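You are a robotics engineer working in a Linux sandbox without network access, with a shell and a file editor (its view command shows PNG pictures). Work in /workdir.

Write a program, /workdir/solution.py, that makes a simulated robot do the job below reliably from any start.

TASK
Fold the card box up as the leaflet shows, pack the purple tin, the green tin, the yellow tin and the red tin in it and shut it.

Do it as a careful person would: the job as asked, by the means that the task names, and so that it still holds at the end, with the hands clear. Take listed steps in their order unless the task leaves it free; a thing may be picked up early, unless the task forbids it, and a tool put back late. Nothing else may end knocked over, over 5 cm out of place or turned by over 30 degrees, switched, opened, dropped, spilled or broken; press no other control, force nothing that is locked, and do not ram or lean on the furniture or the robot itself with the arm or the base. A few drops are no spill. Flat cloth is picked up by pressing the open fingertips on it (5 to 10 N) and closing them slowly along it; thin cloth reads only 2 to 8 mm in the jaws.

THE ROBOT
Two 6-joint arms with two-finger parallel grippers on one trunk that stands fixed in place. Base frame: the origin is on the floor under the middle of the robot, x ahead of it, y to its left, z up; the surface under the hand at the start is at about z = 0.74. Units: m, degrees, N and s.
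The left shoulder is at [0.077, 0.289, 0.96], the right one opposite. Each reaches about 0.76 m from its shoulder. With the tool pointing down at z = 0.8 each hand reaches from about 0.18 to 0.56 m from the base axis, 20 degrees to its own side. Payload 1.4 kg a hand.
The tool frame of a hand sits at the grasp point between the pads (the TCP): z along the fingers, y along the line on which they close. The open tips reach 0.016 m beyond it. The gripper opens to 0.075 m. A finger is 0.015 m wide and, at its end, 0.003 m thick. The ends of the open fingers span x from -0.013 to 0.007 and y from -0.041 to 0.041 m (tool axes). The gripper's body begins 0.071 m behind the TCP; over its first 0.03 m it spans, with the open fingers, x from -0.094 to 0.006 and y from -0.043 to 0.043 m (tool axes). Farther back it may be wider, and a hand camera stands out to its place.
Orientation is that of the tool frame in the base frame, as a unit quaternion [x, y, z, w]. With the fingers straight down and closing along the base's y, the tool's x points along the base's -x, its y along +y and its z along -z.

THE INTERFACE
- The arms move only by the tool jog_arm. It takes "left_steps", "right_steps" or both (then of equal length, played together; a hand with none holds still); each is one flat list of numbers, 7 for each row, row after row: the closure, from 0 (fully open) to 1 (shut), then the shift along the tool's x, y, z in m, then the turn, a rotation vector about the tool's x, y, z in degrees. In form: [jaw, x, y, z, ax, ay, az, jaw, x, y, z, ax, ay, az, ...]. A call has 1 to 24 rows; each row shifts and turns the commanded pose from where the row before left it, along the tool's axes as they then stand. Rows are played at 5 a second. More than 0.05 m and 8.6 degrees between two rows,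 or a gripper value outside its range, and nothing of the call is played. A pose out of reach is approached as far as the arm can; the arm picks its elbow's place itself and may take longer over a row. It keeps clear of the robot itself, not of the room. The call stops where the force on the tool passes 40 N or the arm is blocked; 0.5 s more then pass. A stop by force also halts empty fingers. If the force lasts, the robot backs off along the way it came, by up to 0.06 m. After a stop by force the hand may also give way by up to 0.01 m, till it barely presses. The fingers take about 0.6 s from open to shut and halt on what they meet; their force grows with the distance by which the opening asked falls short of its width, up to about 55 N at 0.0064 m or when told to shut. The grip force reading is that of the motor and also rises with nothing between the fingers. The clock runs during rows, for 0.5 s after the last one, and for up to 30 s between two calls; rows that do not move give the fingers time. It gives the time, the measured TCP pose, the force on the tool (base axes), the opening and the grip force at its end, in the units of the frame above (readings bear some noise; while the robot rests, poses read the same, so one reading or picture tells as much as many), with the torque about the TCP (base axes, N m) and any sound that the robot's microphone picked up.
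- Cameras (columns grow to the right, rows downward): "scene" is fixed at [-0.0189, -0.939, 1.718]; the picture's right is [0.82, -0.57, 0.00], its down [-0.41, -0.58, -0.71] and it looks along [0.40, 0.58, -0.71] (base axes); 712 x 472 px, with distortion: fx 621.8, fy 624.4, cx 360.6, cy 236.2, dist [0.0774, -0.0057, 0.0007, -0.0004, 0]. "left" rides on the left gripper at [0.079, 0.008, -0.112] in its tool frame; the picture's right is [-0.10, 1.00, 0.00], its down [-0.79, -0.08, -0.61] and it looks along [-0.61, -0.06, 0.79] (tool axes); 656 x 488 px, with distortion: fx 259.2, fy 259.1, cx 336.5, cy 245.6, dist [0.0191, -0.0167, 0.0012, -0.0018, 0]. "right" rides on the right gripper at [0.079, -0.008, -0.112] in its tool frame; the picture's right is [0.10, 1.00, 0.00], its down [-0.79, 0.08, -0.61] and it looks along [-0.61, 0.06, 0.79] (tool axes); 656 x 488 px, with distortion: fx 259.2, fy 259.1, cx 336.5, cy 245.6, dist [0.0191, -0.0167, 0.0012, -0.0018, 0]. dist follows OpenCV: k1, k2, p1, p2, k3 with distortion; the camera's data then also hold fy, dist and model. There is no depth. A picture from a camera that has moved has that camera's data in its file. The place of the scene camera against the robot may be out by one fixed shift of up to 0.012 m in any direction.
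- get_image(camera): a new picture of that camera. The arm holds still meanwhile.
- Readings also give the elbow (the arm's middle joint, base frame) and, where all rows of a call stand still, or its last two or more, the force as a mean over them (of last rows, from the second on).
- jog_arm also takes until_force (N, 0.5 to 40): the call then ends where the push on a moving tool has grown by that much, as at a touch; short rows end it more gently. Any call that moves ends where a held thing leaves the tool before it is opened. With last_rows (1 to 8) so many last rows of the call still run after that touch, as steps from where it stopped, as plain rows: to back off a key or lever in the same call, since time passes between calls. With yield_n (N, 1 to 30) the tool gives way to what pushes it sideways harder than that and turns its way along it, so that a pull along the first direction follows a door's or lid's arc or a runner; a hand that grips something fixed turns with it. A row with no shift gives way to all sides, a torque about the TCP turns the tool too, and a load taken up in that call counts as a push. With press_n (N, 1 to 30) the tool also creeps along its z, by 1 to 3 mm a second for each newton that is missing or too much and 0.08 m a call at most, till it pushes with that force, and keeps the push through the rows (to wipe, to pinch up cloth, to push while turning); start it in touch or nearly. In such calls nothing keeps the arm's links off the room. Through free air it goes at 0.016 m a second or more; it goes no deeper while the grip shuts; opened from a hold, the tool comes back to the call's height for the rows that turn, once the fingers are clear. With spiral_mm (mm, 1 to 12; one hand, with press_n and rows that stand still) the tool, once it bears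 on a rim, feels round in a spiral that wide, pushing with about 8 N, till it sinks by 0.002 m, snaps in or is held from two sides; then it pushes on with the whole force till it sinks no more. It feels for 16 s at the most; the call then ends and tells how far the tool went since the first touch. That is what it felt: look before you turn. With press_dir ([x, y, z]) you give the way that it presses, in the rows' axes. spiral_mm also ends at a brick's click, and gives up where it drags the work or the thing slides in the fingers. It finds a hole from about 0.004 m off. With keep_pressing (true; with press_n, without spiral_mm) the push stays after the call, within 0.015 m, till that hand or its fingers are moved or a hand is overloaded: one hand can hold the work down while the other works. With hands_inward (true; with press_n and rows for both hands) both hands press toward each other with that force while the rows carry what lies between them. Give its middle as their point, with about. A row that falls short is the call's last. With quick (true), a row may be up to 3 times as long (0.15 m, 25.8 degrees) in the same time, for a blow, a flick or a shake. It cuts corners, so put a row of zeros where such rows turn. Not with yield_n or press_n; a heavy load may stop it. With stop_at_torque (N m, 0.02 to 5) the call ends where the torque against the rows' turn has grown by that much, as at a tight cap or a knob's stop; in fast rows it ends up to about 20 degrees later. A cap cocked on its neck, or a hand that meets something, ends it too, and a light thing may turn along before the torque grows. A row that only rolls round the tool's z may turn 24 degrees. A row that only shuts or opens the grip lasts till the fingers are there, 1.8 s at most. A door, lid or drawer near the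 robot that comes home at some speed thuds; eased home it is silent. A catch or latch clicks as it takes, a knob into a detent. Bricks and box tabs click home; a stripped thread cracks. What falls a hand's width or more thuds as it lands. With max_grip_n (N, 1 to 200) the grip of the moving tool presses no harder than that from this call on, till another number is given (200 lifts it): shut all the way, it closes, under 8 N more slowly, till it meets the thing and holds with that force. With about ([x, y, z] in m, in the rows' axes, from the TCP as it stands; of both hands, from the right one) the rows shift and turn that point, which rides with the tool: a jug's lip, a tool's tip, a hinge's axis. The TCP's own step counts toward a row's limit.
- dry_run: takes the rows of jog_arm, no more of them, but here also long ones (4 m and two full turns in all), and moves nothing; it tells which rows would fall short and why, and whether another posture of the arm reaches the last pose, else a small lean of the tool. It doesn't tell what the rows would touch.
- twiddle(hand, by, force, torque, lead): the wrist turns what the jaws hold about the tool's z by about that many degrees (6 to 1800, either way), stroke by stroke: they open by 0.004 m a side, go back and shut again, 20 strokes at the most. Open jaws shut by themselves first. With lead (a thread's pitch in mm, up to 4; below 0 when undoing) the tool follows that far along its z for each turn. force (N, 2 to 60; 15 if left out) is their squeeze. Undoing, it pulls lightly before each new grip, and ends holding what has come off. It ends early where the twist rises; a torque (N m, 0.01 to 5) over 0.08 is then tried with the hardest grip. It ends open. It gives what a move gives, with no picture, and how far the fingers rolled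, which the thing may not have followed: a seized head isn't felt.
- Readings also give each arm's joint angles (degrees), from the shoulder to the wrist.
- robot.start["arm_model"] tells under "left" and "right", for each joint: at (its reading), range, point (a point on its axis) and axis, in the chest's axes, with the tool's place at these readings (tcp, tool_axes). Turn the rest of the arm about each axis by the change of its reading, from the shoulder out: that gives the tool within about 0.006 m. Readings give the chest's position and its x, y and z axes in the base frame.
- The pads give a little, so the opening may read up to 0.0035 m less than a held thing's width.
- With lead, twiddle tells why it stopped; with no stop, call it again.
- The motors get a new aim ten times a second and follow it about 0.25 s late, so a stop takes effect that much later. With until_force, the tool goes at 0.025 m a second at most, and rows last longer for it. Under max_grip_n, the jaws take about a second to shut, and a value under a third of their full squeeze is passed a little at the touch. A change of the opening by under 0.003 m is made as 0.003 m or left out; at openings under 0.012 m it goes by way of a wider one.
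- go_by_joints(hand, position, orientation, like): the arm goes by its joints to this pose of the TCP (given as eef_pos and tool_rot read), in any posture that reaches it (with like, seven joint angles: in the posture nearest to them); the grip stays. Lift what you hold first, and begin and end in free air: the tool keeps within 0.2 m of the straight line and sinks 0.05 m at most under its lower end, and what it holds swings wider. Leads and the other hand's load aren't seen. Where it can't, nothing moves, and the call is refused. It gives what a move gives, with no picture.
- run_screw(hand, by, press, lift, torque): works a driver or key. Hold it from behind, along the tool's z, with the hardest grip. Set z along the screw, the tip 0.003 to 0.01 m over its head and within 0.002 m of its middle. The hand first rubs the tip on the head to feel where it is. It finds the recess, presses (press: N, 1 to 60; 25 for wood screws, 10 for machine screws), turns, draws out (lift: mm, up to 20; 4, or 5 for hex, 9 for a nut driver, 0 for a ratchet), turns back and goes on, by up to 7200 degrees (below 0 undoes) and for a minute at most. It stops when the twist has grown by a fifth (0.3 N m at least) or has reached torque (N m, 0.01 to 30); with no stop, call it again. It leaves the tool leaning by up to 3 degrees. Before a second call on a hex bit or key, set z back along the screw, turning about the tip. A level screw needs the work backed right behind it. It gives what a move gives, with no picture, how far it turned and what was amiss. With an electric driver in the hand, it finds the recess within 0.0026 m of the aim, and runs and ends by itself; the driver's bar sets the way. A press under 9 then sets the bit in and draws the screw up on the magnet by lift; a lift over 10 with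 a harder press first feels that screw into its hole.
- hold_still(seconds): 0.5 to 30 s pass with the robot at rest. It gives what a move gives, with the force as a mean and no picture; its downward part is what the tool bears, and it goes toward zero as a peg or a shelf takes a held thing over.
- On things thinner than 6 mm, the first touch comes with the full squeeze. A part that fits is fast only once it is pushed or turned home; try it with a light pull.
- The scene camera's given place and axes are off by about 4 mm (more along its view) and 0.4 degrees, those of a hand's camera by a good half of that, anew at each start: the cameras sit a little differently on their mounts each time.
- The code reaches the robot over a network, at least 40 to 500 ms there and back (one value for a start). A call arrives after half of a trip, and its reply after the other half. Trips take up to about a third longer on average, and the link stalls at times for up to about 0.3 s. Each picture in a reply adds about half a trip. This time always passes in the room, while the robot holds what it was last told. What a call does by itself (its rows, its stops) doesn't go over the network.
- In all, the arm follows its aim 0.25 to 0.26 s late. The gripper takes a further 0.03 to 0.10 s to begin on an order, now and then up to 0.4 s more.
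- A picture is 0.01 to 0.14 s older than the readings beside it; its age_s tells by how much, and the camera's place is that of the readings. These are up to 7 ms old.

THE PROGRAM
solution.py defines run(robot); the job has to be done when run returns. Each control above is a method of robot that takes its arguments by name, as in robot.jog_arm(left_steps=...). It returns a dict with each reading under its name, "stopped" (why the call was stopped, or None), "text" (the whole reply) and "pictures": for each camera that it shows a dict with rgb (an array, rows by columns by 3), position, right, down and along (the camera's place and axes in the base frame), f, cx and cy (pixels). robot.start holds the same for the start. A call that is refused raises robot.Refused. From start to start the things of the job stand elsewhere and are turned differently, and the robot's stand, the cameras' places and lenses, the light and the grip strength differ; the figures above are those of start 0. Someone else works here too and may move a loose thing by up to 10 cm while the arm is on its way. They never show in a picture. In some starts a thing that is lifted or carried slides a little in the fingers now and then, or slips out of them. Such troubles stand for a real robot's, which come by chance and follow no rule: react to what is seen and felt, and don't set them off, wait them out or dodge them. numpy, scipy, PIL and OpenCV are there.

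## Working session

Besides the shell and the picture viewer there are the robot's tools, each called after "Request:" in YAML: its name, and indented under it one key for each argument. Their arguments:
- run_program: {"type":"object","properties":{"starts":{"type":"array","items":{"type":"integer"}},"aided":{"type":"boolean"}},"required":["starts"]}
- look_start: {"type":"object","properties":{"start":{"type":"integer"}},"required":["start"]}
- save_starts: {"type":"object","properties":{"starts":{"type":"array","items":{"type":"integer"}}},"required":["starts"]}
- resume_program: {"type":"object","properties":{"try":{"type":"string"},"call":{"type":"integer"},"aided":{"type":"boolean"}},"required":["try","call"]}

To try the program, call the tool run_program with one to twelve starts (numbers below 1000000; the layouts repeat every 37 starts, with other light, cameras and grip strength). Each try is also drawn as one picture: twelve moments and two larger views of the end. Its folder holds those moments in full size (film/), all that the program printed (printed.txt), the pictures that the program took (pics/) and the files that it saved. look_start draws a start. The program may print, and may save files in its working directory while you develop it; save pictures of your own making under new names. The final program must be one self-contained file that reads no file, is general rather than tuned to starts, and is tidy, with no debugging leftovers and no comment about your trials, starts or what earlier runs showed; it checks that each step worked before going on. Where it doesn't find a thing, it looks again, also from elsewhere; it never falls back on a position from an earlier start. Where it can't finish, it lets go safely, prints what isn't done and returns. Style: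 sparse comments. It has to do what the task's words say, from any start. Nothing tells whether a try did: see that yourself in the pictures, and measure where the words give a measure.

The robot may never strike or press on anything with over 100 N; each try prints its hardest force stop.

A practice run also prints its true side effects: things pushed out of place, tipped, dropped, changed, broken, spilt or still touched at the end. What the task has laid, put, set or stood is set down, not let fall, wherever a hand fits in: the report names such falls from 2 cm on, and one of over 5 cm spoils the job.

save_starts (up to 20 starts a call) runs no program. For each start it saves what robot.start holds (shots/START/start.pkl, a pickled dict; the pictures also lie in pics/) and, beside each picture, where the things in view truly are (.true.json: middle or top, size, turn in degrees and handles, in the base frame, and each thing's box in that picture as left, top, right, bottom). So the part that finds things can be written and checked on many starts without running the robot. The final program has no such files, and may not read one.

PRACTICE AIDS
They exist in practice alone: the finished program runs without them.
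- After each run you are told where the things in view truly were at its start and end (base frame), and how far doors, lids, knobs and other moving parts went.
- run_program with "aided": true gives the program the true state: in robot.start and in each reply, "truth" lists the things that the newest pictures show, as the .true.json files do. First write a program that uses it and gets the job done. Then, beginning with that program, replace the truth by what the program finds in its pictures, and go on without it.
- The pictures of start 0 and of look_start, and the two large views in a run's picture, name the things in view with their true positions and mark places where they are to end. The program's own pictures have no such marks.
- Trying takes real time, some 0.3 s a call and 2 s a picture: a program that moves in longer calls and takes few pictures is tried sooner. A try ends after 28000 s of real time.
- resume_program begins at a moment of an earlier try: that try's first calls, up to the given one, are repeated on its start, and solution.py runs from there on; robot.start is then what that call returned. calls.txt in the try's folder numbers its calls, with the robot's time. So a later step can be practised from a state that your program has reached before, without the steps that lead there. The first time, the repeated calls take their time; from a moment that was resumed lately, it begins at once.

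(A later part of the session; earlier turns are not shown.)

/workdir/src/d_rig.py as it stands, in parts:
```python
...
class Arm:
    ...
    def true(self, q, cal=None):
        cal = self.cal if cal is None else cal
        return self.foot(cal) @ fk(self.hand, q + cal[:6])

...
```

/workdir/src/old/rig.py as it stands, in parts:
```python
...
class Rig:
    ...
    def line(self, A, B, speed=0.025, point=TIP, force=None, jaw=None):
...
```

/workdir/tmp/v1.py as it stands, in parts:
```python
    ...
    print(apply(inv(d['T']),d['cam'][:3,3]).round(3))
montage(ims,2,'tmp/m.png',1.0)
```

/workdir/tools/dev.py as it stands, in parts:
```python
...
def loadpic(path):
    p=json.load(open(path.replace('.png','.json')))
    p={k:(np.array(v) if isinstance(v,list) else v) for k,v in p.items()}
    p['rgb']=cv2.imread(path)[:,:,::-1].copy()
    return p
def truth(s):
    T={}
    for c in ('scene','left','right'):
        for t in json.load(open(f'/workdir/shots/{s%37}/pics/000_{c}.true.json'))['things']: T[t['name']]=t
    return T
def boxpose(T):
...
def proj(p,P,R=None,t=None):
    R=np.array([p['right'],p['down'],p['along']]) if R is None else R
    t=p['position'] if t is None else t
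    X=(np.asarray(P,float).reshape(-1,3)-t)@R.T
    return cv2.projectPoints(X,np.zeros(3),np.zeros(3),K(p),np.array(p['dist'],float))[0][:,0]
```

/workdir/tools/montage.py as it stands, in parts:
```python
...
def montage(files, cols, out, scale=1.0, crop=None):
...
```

```bash
cd /workdir; cat tmp/stroke.py tmp/e12.py tools/mock.py tools/dev.py tools/montage.py tools/mk.sh; python3 -c "
import json;d=json.load(open('shots/1/pics/000_scene.true.json'));print(json.dumps(d)[:5000])"
```

```text
def stroke(g,hand,name,f,v,bmax,rest,over=0,cam='left',lat=6,grip=9):
    r=g.arms[hand]; L=LENGTHS[name]; C=g.box.crease(name); X=C[:3,:3]
    def inner(w): return np.array([0,f*(w/2+2.5),16])
    def outer(w): return np.array([0,-f*w/2,16])
    def pose(u,z,b,pt): return C@shift(u,v,z)@ry(-b)@rz(90*f)@DOWN@shift(*-pt)
    def at(pt): return apply(inv(C)@r.pose,pt)
    def log(tag):
        g.picture(cam); print(tag,'w %.1f f %.0f'%(r.width,r.squeeze),'F',(X.T@r.force).round(),'/%.0f'%F[2],at(inner(r.width)).round(),'b %.0f'%(-f*np.degrees(np.arcsin((inv(C)@r.pose)[2,1]))),state(g)[4:])
    b0=-3 if rest<3 else -1; u=L*cos(rest)+1.5*sin(rest)+2.5+(rest>8)*3
    T=pose(u,25+L*sin(rest),b0,outer(75))
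    if norm((r.goal-T)[:3,3])>60: g.go(hand,T,75)
    else: g.move(hand,T,75)
    g.move(hand,pose(u,1 if rest<3 else 2,b0,outer(75)),force=[0,0,-2],point=outer(75),pace=8)
    P=at(inner(75)); F=np.array([0,0,-22.])
    g.move(hand,pose(P[0],1.5,b0+0.7,inner(75)),force=F,point=inner(75),rest=3)
    F[2]+=np.clip(-30-r.force[2],-8,8); P=at(inner(75))
    def step(bs,ws=None,grip=12,width=0):
        ws=[r.width]*len(bs) if ws is None else ws
        return g.play(hand,[Step(pose(P[0],1.5,b,inner(w)),w if width is None else width,X@F,inner(w)) for b,w in zip(bs,ws)],max_grip_n=grip)
    if not over:
        step([b0+0.7]*5,grip=12 if rest<3 else grip+0.2); F[0]=-lat
        for i,b in enumerate(np.arange(5,bmax+1,5)):
            step([b-3.5,b-2,b-1,b],grip=grip+i%2*0.5)
            if b%10==5 and b>10: log(b)
        for i in range(2):
            step([b]*8,grip=grip+0.7+0.1*i); log('more')
    else:
        F[0]=-lat*0.5; step(np.linspace(0,bmax,8),np.linspace(75,68,8),200,None); log('lean'); b=bmax; F[0]=-lat
        for w in over:
            step([b]*3,np.linspace(r.width,w,4)[1:],200,None); log(w)
    F*=0.7; P=at(inner(r.width)); w=r.width
    g.play(hand,[Step(pose(P[0],1.5,b*min(1,1.3*(1-t)),inner(w+(75-w)*t)),w+(75-w)*t,X@(F*[(1-t)**2,0,1-t*t]),inner(w+(75-w)*t)) for t in np.linspace(0,1,12)],max_grip_n=200)
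    g.move(hand,pose(P[0],30,0,inner(75))); log('back')
def run(robot):
    g=restore(robot,'027_start1/cal.pkl'); g.fixtures.update(FIXTURES); hand='right'
    for name,f in (('far wing',1),('far wing',-1),('near wing',-1),('tuck',1)):
        r=g.arms[hand]; L=LENGTHS[name]; C=g.box.crease(name); v=0
        def inner(w): return np.array([0,f*(w/2+1.5),16])
        def outer(w): return np.array([0,-f*w/2,16])
        def pose(u,z,b,pt): return C@shift(u,v,z)@ry(-b)@rz(90*f)@DOWN@shift(*-pt)
        def log(tag):
            B,n=local(g,hand); M=inv(C)@r.pose; S=inv(Box(B).crease(name))@r.pose
            print(tag,'w %.1f Fz %.0f'%(r.width,r.force[2]),*['%s o%s i%s b %.1f g %.1f'%(k,apply(T,outer(r.width))[[0,2]].round(1),apply(T,inner(r.width))[[0,2]].round(1),-f*np.degrees(np.arcsin(T[2,1])),np.degrees(np.arcsin(T[2,0]))) for k,T in (('model',M),('seen',S))],n)
        print(name,f)
        g.go(hand,pose(L+2.5,25,-3,outer(75)),75); log('hover')
        g.move(hand,pose(L+2.5,1,-3,outer(75)),force=[0,0,-2],point=outer(75),pace=8); log('down')
        P=apply(inv(C)@r.pose,inner(75))
        g.move(hand,pose(P[0],1.5,-2.3,inner(75)),force=[0,0,-24],point=inner(75),rest=3); log('press')
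        g.move(hand,pose(L+2.5,25,-3,outer(75)))
"""Kinematic stand-in: python3 tools/mock.py START [ckpt]"""
import sys, os, json, pickle, numpy as np
sys.path.insert(0,'/workdir'); sys.path.insert(0,'/workdir/tools')
import solution as S
from dev import truth
from scipy.spatial.transform import Rotation as Rot
class Mock:
    class Refused(Exception): pass
    def __init__(s,n):
        s.start=pickle.load(open(f'/workdir/shots/{n}/start.pkl','rb')); s.start['truth']=list(truth(n).values())
        s.T={h:S.tool_pose(s.start,h) for h in S.HANDS}; s.w={h:0.075 for h in S.HANDS}; s.rows=0
    def reply(s):
        r=dict(s.start); r['stopped']=None; r['text']=''
        for h in S.HANDS:
            r[h+'_eef_pos']=(s.T[h][:3,3]/1000).tolist(); r[h+'_tool_rot']=Rot.from_matrix(s.T[h][:3,:3]).as_quat().tolist(); r[h+'_grip_width']=s.w[h]
        return r
    def jog_arm(s,**a):
        for h in S.HANDS:
            R=np.reshape(a.get(h+'_steps',[]),(-1,7)); assert len(R)<=24; s.rows+=len(R)
            for r in R:
                assert 0<=r[0]<=1 and np.linalg.norm(r[1:4])<=0.05 and np.linalg.norm(r[4:])<=8.6,r
                s.T[h]=s.T[h]@S.twist(np.r_[r[1:4]*1000,r[4:]]); s.w[h]=0.075*(1-r[0])
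        return s.reply()
    def hold_still(s,seconds): return s.reply()
    def get_image(s,camera): return {'pictures':s.start['pictures'],'truth':s.start['truth']}
if __name__=='__main__':
    os.makedirs('/workdir/tmp/mock',exist_ok=True); os.chdir('/workdir/tmp/mock')
    m=Mock(int(sys.argv[1]) if len(sys.argv)>1 else 1)
    if hasattr(S,'fit_flat'): S.fit_flat=lambda *a,**k: None
    old=S.restore
    def restore(robot,path,cls=None):
        g=old(robot,path,cls); m.T={h:a.command for h,a in g.arms.items()}; return g
    S.restore=restore
    S.run(m); print('rows',m.rows)
import json, numpy as np, cv2, pickle
from scipy.spatial.transform import Rotation as Rot
def loadpic(path):
    p=json.load(open(path.replace('.png','.json')))
    p={k:(np.array(v) if isinstance(v,list) else v) for k,v in p.items()}
    p['rgb']=cv2.imread(path)[:,:,::-1].copy()
    return p
def truth(s):
    T={}
    for c in ('scene','left','right'):
        for t in json.load(open(f'/workdir/shots/{s%37}/pics/000_{c}.true.json'))['things']: T[t['name']]=t
    return T
def boxpose(T):
    b=T['card box']; c=np.array(b['centre']); a=np.radians(b['yaw']-180)
    num=0;den=0
    for n,m in (('card box inner wall',(0,169.5)),('card box back wall',(0,-112.3)),('card box lid',(0,-219.4)),('card box right front ear',(-112.1,112.2)),('card box right back ear',(-112.1,-112.2)),('card box front wall',(0,112.3)),('card box right side',(-112.2,0)),('card box left side',(112.2,0))):
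        if n in T:
            d=(np.array(T[n]['centre'])-c)[:2]*1000
            num+=m[0]*d[1]-m[1]*d[0]; den+=m[0]*d[0]+m[1]*d[1]
    a=np.arctan2(num,den)
    return c,a
def K(p): return np.array([[p['f'],0,p['cx']],[0,p['fy'],p['cy']],[0,0,1.]])
def proj(p,P,R=None,t=None):
    R=np.array([p['right'],p['down'],p['along']]) if R is None else R
    t=p['position'] if t is None else t
    X=(np.asarray(P,float).reshape(-1,3)-t)@R.T
    return cv2.projectPoints(X,np.zeros(3),np.zeros(3),K(p),np.array(p['dist'],float))[0][:,0]
import sys, cv2, numpy as np
def montage(files, cols, out, scale=1.0, crop=None):
    ims=[]
    for f in files:
        im=cv2.imread(f) if isinstance(f,str) else f
        if crop: im=im[crop[1]:crop[3],crop[0]:crop[2]]
        im=cv2.resize(im,None,fx=scale,fy=scale,interpolation=cv2.INTER_AREA if scale<1 else cv2.INTER_CUBIC)
        if isinstance(f,str):
            cv2.putText(im,f[-26:],(3,12),0,0.4,(0,255,255),1)
        ims.append(im)
    h=max(i.shape[0] for i in ims); w=max(i.shape[1] for i in ims)
    rows=(len(ims)+cols-1)//cols
    M=np.zeros((rows*h,cols*w,3),np.uint8)
    for k,i in enumerate(ims):
        M[k//cols*h:k//cols*h+i.shape[0],k%cols*w:k%cols*w+i.shape[1]]=i
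    cv2.imwrite(out,M)
if __name__=='__main__':
    montage(sys.argv[4:],int(sys.argv[2]),sys.argv[1],float(sys.argv[3]))
#!/bin/bash
cd /workdir; cat src/[a-w]_*.py src/x_exp.py "$@" > solution.py; python3 -m py_compile solution.py
{"time_s": 0.0, "things": [{"name": "card box", "centre": [0.372, -0.068, 0.741], "size": [0.173, 0.173, 0.003], "yaw": 170.0, "tilt": 0, "foot_top_z": [0.74, 0.743], "box": [365, 243, 472, 317]}, {"name": "purple tin", "centre": [0.247, 0.244, 0.75], "size": [0.055, 0.055, 0.02], "yaw": 68.0, "tilt": 0, "foot_top_z": [0.74, 0.76], "box": [283, 205, 307, 226]}, {"name": "card box inside", "top": [0.372, -0.07, 0.743], "size": [0.146, 0.136], "yaw": 170.0}, {"name": "green tin", "centre": [0.344, 0.269, 0.75], "size": [0.055, 0.055, 0.02], "yaw": -8.0, "tilt": 0, "foot_top_z": [0.74, 0.76], "box": [314, 187, 333, 207]}, {"name": "yellow tin", "centre": [0.422, 0.243, 0.75], "size": [0.055, 0.055, 0.02], "yaw": -84.0, "tilt": 0, "foot_top_z": [0.74, 0.76]}, {"name": "red tin", "centre": [0.509, 0.229, 0.75], "size": [0.055, 0.055, 0.02], "yaw": -97.0, "tilt": 0, "foot_top_z": [0.74, 0.76], "box": [387, 181, 403, 195]}, {"name": "card box right side", "centre": [0.262, -0.049, 0.741], "moves": "turns", "axis": [0.17, 0.99, 0.0], "pivot": [0.287, -0.054, 0.741], "now": 0.0, "shut_open": [90.0, 0.0], "box": [365, 267, 393, 323]}, {"name": "card box right front ear", "centre": [0.281, 0.061, 0.741], "handles": [[0.289, 0.083, 0.741]], "moves": "turns", "axis": [0.99, -0.17, 0.0], "pivot": [0.275, 0.033, 0.741], "now": -0.0, "shut_open": [90.0, 0.0]}, {"name": "card box front wall", "centre": [0.392, 0.042, 0.741], "moves": "turns", "axis": [0.99, -0.17, 0.0], "pivot": [0.387, 0.017, 0.741], "now": -0.0, "shut_open": [90.0, 0.0], "box": [366, 229, 433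, 260]}, {"name": "card box wall top", "centre": [0.396, 0.071, 0.741], "moves": "turns", "axis": [0.99, -0.17, 0.0], "pivot": [0.396, 0.067, 0.741], "now": -0.0, "shut_open": [90.0, 0.0], "box": [368, 227, 422, 243]}, {"name": "card box right back ear", "centre": [0.243, -0.16, 0.741], "handles": [[0.244, -0.182, 0.741]], "moves": "turns", "axis": [-0.99, 0.17, 0.0], "pivot": [0.247, -0.131, 0.741], "now": 0.0, "shut_open": [90.0, 0.0], "box": [371, 316, 404, 344]}, {"name": "card box inner wall", "centre": [0.401, 0.099, 0.741], "handles": [[0.404, 0.116, 0.741]], "moves": "turns", "axis": [0.99, -0.17, 0.0], "pivot": [0.397, 0.074, 0.741], "now": -0.0, "shut_open": [90.0, 0.0], "box": [368, 215, 421, 241]}, {"name": "card box back wall", "centre": [0.353, -0.179, 0.741], "moves": "turns", "axis": [-0.99, 0.17, 0.0], "pivot": [0.358, -0.154, 0.741], "now": -0.0, "shut_open": [90.0, 0.0], "box": [394, 294, 484, 337]}, {"name": "card box left side", "centre": [0.483, -0.087, 0.741], "moves": "turns", "axis": [-0.17, -0.99, 0.0], "pivot": [0.458, -0.083, 0.741], "now": 0.0, "shut_open": [90.0, 0.0], "box": [435, 238, 492, 293]}, {"name": "card box left front ear", "centre": [0.502, 0.023, 0.741], "handles": [[0.496, 0.048, 0.741]], "moves": "turns", "axis": [0.99, -0.17, 0.0], "pivot": [0.498, -0.006, 0.741], "now": -0.0, "shut_open": [90.0, 0.0], "box": [423, 223, 453, 243]}, {"name": "card box right lid wing", "centre": [0.234, -0.27, 0.741], "handles": [[0.217, -0.28, 0.741]], "moves": "turns", "axis": [0.17, 0.99, 0.0], "pivot": [0.254, -0.271, 0.741], "now": 0.0, "shut_open": [90.0, 0.0], "box": [399, 337, 441, 398]}]}
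```

View /workdir/start0/pics/000_scene.png

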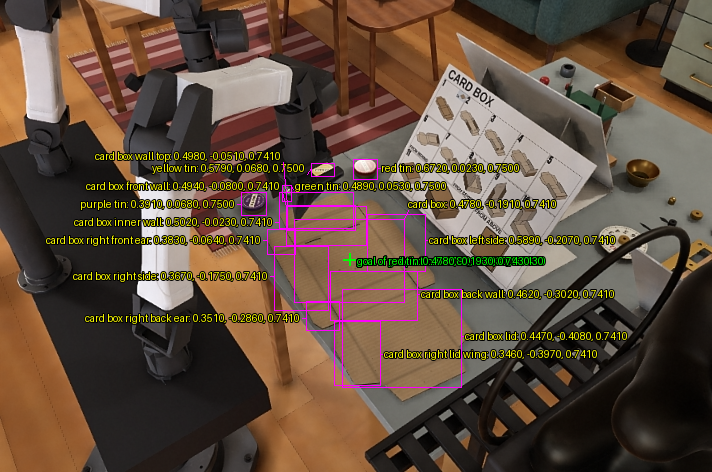

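```bash
cd /workdir; cat > tmp/top.py <<'E'
import sys; sys.path.insert(0,'tools')
from dev import *; from montage import montage
ims=[]
for s in range(37):
    p=loadpic(f'shots/{s}/pics/000_scene.png'); T=truth(s); c,a=boxpose(T)
    xs=np.arange(0.85,0.0,-0.0045); ys=np.arange(0.45,-0.7,-0.0045)
    P=np.stack(list(np.meshgrid(xs,ys,indexing='ij'))+[np.full((len(xs),len(ys)),0.74)],-1)
    uv=proj(p,P).reshape(len(xs),len(ys),2).astype(np.float32)
    im=cv2.remap(p['rgb'][:,:,::-1].copy(),uv[...,0],uv[...,1],cv2.INTER_LINEAR)
    for x in (0.2,0.4,0.6): cv2.line(im,(0,int((0.85-x)/0.0045)),(12,int((0.85-x)/0.0045)),(0,255,0),1)
    cv2.putText(im,'%d: %d %d %d'%(s,c[0]*1000,c[1]*1000,np.degrees(a)),(3,12),0,0.45,(0,255,255),1)
    ims.append(im)
montage(ims[:36],6,'tmp/m.png')
E
python3 tmp/top.py
```

```text
(no output)
```

View /workdir/tmp/m.png

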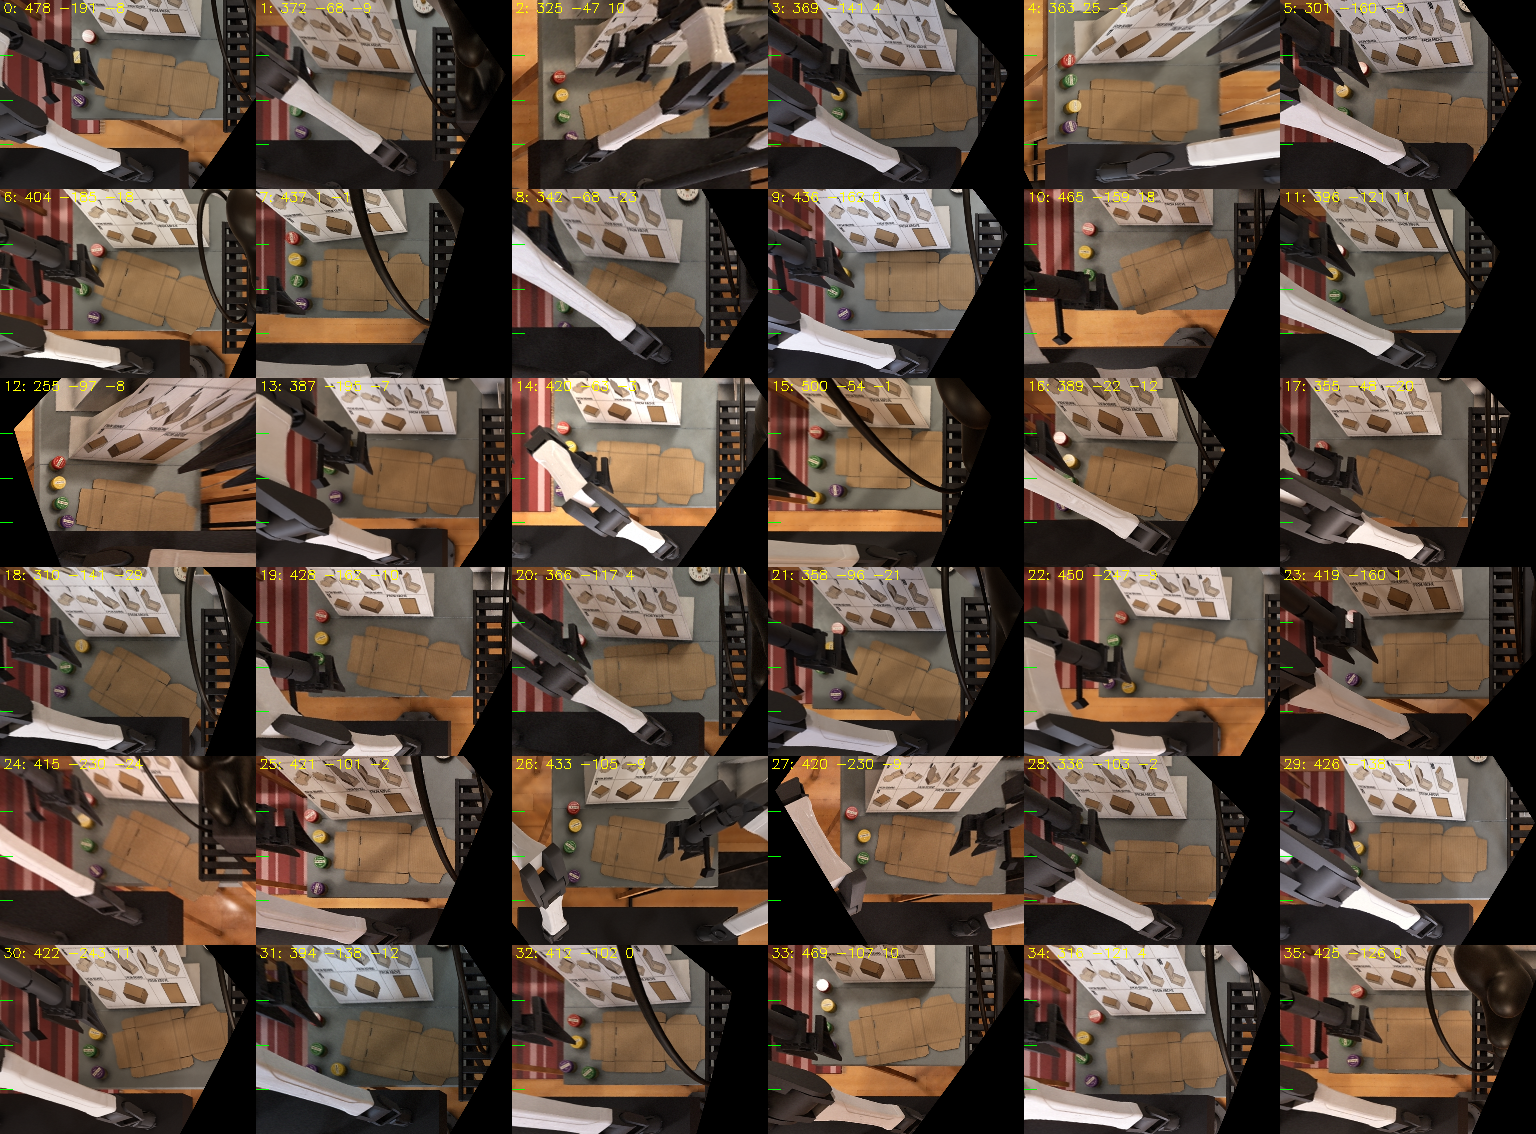

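```bash
cd /workdir
ls runs/023_start1 runs/030_start1; sed -n '/^def run/,$p' runs/023_start1/solution.py 2>/dev/null | head -70; cat runs/023_start1/printed.txt | head -40; cat runs/030_start1/printed.txt | head -40
```

```text
runs/023_start1:
calls.txt
film
film.png
pics
printed.txt
ready.pkl
side.pkl
solution.py

runs/030_start1:
calls.txt
film
film.png
pics
printed.txt
solution.py
def run(robot):
    g=restore(robot,'/workdir/runs/021_start1/side.pkl')
    r=g.arms['right']; Y=-62
    g.box=g.box@frame(rz(rad(1.5)),[0.006,0.001,0]); X=g.box[:3,:3]
    R=ori(90,30,90); PAD=np.array([0.007,0,0.016])
    g.move('right',g.at([-135,-40,20],ry(-rad(10))@ori(90,25,90),[0.007,0.0375,0.016]))
    g.move('right',g.at([-100,Y,90],R,PAD),point=PAD); g.move('right',r.goal,jaw=1,rest=4)
    RL=ori(-90,40,-90)
    g.move('left',g.at([-15,50,25],RL)); g.move('left',g.at([40,55,15],RL),free=True)
    g.move('left',g.at([40,55,8],RL),force=X@[-2,0,-20],rest=2,speed=0.005); show(g,'left','hold')
    g.move('right',g.at([-135,Y,80],R,PAD),point=PAD); g.move('right',g.at([-130,Y,30],R,PAD),point=PAD); show(g,'right','ready',PAD)
    checkpoint(g,'ready')
    def go(x,z,tag,**k):
        g.move('right',g.at([x,Y,z],R,PAD),point=PAD,speed=0.008,rest=2,**k); show(g,'right',tag,PAD,'left')
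    def back():
        g.move('right',g.at([-100,Y,32],R,PAD),point=PAD); go(-135,32,'   back')
    go(-90,32,'a'); go(-75,32,'b'); go(-60,32,'c'); go(-50,30,'d'); g.call('hold_still',seconds=20); show(g,'right','held',PAD,'left'); back()
    go(-50,30,'d'); go(-45,25,'e'); go(-42,20,'f'); back()
    go(-50,30,'d'); go(-42,20,'f'); go(-42,15,'g'); go(-44,10,'h'); go(-44,6,'i'); back()
    checkpoint(g,'side')
hold [32.9 57.5  7.9] F [  2.2  -2.7 -26.6] felt [ -1.3  -2.2 -24.4] box[0.379, -0.066, 0.742] 172 t0 rs=64 rfe=-1
ready [-128.9  -61.3   29.2] F [-0.   0.1 -1. ] felt [-1.3 -1.7  5.3] box[0.379, -0.066, 0.741] 172 t0 rs=64 rfe=-1
checkpoint ready call 144
a [-92.3 -59.9  32.9] F [ 3.1  0.2 -1.2] felt [ 0.7 -0.6 -1.5] box[0.379, -0.066, 0.741] 172 t0 rs=90 rfe=-1
b [-82.2 -61.5  31.7] F [ 3.9  0.1 -1.2] felt [ 0.8 -2.5  4. ] box[0.379, -0.066, 0.741] 172 t0 rs=102 rfe=-1
c [-75.8 -63.5  31.3] F [ 5.9  0.8 -1. ] felt [ 3.1 -0.5 -1.6] box[0.38, -0.067, 0.741] 173 t0 rs=110 rfe=-1
d [-68.6 -64.5  27.9] F [ 6.2  0.4 -2.1] felt [ 3.4 -1.5  0.8] box[0.38, -0.068, 0.741] 173 t0 rs=124 rfe=-1
held [-67.7 -64.8  27.9] F [ 4.7  1.2 -2.2] felt [ 3.3 -1.  -0.2] box[0.381, -0.068, 0.741] 173 t0 rs=124 rfe=-1
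   back [-133.9  -61.1   31.9] F [-1.5 -0.8  0.9] felt [-0.9 -2.5  6.7] box[0.381, -0.068, 0.741] 173 t0 rs=74 rfe=-1
d [-65.9 -63.9  29.6] F [ 5.7  0.6 -1.9] felt [ 3.  -0.7 -1.2] box[0.381, -0.068, 0.741] 173 t0 rs=125 rfe=-1
e [-61.2 -64.1  25. ] F [ 5.3  2.  -7.3] felt [ 3.5  0.8 -4.2] box[0.381, -0.068, 0.741] 173 t0 rbe=-4 rs=136 rfe=-4
f [-64.1 -63.1  21.4] F [  6.1   1.4 -11. ] felt [ 4.9  1.2 -7.5] box[0.381, -0.068, 0.741] 173 t0 rbe=-8 rs=139 rfe=-8
   back [-134.8  -62.4   31.7] F [-1.5 -1.3  0.8] felt [-1.1 -3.1  8.5] box[0.381, -0.068, 0.741] 173 t0 rs=80
d [-62.2 -64.   29.3] F [ 4.8  0.7 -2.3] felt [ 2.1 -1.   0.6] box[0.381, -0.069, 0.741] 173 t0 rs=130
f [-62.2 -62.2  22.3] F [  6.2   2.2 -11.1] felt [  5.    2.8 -12.6] box[0.381, -0.069, 0.741] 173 t0 rbe=-9 rs=139 rfe=-9
g [-65.8 -60.5  19.1] F [  5.1   1.5 -14. ] felt [  5.9   4.2 -18.2] box[0.381, -0.069, 0.741] 173 t0 rbe=-13 rs=141 rfe=-13
h [-70.8 -59.2  14.9] F [  5.2   2.1 -16.7] felt [  6.3   3.8 -18.6] box[0.381, -0.069, 0.741] 173 t0 rbe=-14 rs=141 rfe=-14
i [-77.  -57.9  11.2] F [  6.1   2.1 -17.9] felt [  7.1   2.4 -16.5] box[0.381, -0.069, 0.741] 173 t0 rbe=-11 rs=139 rfe=-11
   back [-134.3  -60.7   32.9] F [-1.6 -0.5  1. ] felt [ 0.5  1.  -2.8] box[0.381, -0.069, 0.741] 173 t0 rbe=-1 rs=83 rfe=-1
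checkpoint side call 179
squeeze w 71.4 f 7.2 Fz -35 [-21.2  22.5  -0.3] b -2.2 box d(0 -0 0.0) t0 
5 w 70.7 f 11.7 Fz -36 [-20.8  23.6  -0.3] b 4.8 box d(0 -0 0.0) t0 ns=10
10 w 70.3 f 8.6 Fz -39 [-19.4  25.1  -0.6] b 9.4 box d(0 -0 0.0) t0 ns=16
15 w 69.6 f 10.1 Fz -37 [-18.4  25.3  -0.5] b 14.9 box d(0 -0 0.0) t0 ns=23
back w 75.1 f 0.2 Fz 1 [-17.2  18.2   5. ] b 0.7 box d(-1 -0 0.0) t0 ns=6
squeeze w 72.5 f 15.6 Fz -31 [-23.4  23.5  -0.6] b -0.7 box d(0 0 -0.0) t0 ns=7
5 w 71.8 f 11.8 Fz -38 [-23.1  24.4  -0.6] b 4.4 box d(0 0 -0.0) t0 ns=16
10 w 71.0 f 12.2 Fz -38 [-21.8  24.9  -0.3] b 10.1 box d(0 0 -0.0) t0 ns=24
15 w 69.9 f 6.8 Fz -36 [-20.7  25.4  -0.2] b 14.8 box d(0 0 -0.0) t0 ns=31
20 w 68.4 f 8.6 Fz -37 [-18.8  27.3   0.1] b 20.3 box d(0 0 -0.0) t0 ns=38
25 w 67.3 f 6.3 Fz -36 [-18.   27.4   1. ] b 24.7 box d(0 0 -0.0) t0 ns=44
30 w 65.1 f 10.9 Fz -38 [-15.8  27.9   2.3] b 30.1 box d(0 0 -0.1) t0 ns=52
STOP right stopped in row 2 (right hand): the force on the tool passed its limit at 44 N (the readings are from after the stop); the commanded pose is now the measured one
back w 74.7 f 0.0 Fz -15 [-20.2  21.7   1.4] b 30.5 box d(0 0 -0.1) t0 ns=23
STOP right stopped in row 3 (right hand): the force on the tool passed its limit at 45 N (the readings are from after the stop); the commanded pose is now the measured one
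STOP right stopped in row 4 (right hand): the force on the tool passed its limit at 47 N (the readings are from after the stop); the commanded pose is now the measured one
squeeze w 72.9 f 6.5 Fz -39 [-23.6  25.1   0.8] b -1.2 box d(-2 -2 0.6) t0 ns=23
STOP right stopped in row 4 (right hand): the force on the tool passed its limit at 45 N (the readings are from after the stop); the commanded pose is now the measured one
5 w 69.9 f 5.4 Fz -16 [-21.3  25.6   1. ] b 0.7 box d(-2 -2 0.6) t0 ns=27
STOP right stopped in row 4 (right hand): the force on the tool passed its limit at 46 N (the readings are from after the stop); the commanded pose is now the measured one
10 w 64.4 f 6.2 Fz -18 [-18.4  25.7   1. ] b 5.1 box d(-1 -3 0.6) t0 ns=35
STOP right stopped in row 4 (right hand): the force on the tool passed its limit at 46 N (the readings are from after the stop); the commanded pose is now the measured one
15 w 59.6 f 6.4 Fz -18 [-15.5  26.    1.1] b 10.7 box d(-0 -3 0.2) t0 ns=43
STOP right stopped in row 3 (right hand): the force on the tool passed its limit at 44 N (the readings are from after the stop); the commanded pose is now the measured one
20 w 57.3 f 0.9 Fz -17 [-12.7  26.8   1.5] b 14.6 box d(1 -3 0.2) t0 ns=42
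STOP right stopped in row 3 (right hand): the force on the tool passed its limit at 44 N (the readings are from after the stop); the commanded pose is now the measured one
25 w 51.8 f 4.1 Fz -14 [-6.9 27.1  2. ] b 19.8 box d(2 -4 0.1) t0 ns=45
STOP right stopped in row 4 (right hand): the force on the tool passed its limit at 42 N (the readings are from after the stop); the commanded pose is now the measured one
30 w 45.9 f 14.5 Fz -17 [-0.7 28.6  2. ] b 26.4 box d(5 -4 -0.1) t0 ns=45
STOP right stopped in row 4 (right hand): the force on the tool passed its limit at 45 N (the readings are from after the stop); the commanded pose is now the measured one
back w 53.6 f 0.1 Fz -15 [-2.5 28.7  1.5] b 29.3 box d(4 -4 0.0) t0 ns=22
```

```bash
cd /workdir; cat tmp/e8.py; echo ------; cat tmp/e10.py; ls -la tmp/*.py | awk '{print $8,$9}'; ls -ld runs/021* runs/023* runs/030* | awk '{print $8,$9}'
```

```text
def run(robot):
    g=restore(robot,'/workdir/runs/013_start1/free.pkl')
    r=g.arms['right']
    Y=-20
    def pin(w=None): return np.array([-0.003,-(r.width if w is None else w)/2-0.003,0.016])
    def pout(): return np.array([-0.003,r.width/2,0.016])
    def log(tag):
        g.picture('left'); print(tag,'w %.1f f %.1f' % (r.width*1000,r.squeeze), 'F',r.force.round(1), g.where('right',pin()).round(1), 'b %.1f'%deg(np.arcsin((inv(g.box)@r.pose)[2,1])), state(g.truth))
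    def stroke(P,bs,ws,N,off=0.0):
        g.play({'right':[Step(g.at(P,ry(rad(b))@ori(90),pin(w+off)),X@[0,0,-N],pin(w+off),jaw=1-w/0.075) for b,w in zip(bs,ws)]},max_grip_n=200)
    R=ry(-rad(3))@ori(90)
    g.move('right',g.at([-140,Y,14],R,pout()),free=True,point=pout()); relocate(g,'right'); X=g.box[:3,:3]
    g.move('right',g.at([-139.5,Y,2.5],R,pout()),point=pout(),force=X@[0,0,-2],speed=0.004); log('down')
    P=g.where('right',pin()); P[2]=4.5; F=X@[0,0,-28]
    g.move('right',g.at(P,ry(-rad(2.3))@ori(90),pin()),force=F,point=pin()); log('press')
    g.move('right',r.goal,force=F,point=pin(),jaw=1,rest=4,max_grip_n=12); log('squeeze')
    w=r.width-0.0018
    def here():
        P=g.where('right',pin()); P[2]=4.5; P[1]=Y; return P
    for b in np.r_[-1,1,np.arange(4,35,3)]:
        if r.squeeze+14*np.sin(rad(b))<13: w-=0.00301
        stroke(here(),[b-1,b],[w,w],28,0.0015); log(b)
        if r.width<w+0.0004 and b>4 and r.squeeze<0.5: break
    stroke(here(),np.linspace(b,0,6),np.linspace(w,0.075,6),8); log('back')
    checkpoint(g,'s1')
------
def run(robot):
    g=restore(robot,'027_start1/cal.pkl'); g.fixtures.update(FIXTURES)
    for name,f in (('far wing',1),):
      for k in range(4):
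        cheat(g,'scene'); cheat(g,'right'); rest=g.box.angles[name]
        if rest>50:
            checkpoint(g,'half')
            stroke(g,'right',name,f,0,35,rest,over=(58,49,42,36,30,24,18,12),cam='right',lat=4); break
        stroke(g,'right',name,f,0,35,rest,cam='right',lat=3,grip=7)
    checkpoint(g,'side')
12:26 tmp/a1.py
12:26 tmp/a2.py
13:09 tmp/a3.py
13:53 tmp/a4.py
12:08 tmp/e1.py
14:07 tmp/e10.py
13:52 tmp/e11.py
14:10 tmp/e12.py
12:23 tmp/e2.py
12:28 tmp/e3.py
12:34 tmp/e4.py
13:00 tmp/e5.py
13:16 tmp/e6.py
13:06 tmp/e7.py
13:22 tmp/e8.py
13:33 tmp/e9.py
14:07 tmp/stroke.py
14:21 tmp/top.py
13:42 tmp/v1.py
13:12 runs/021_start1
13:19 runs/023_start1
13:56 runs/030_start1
```

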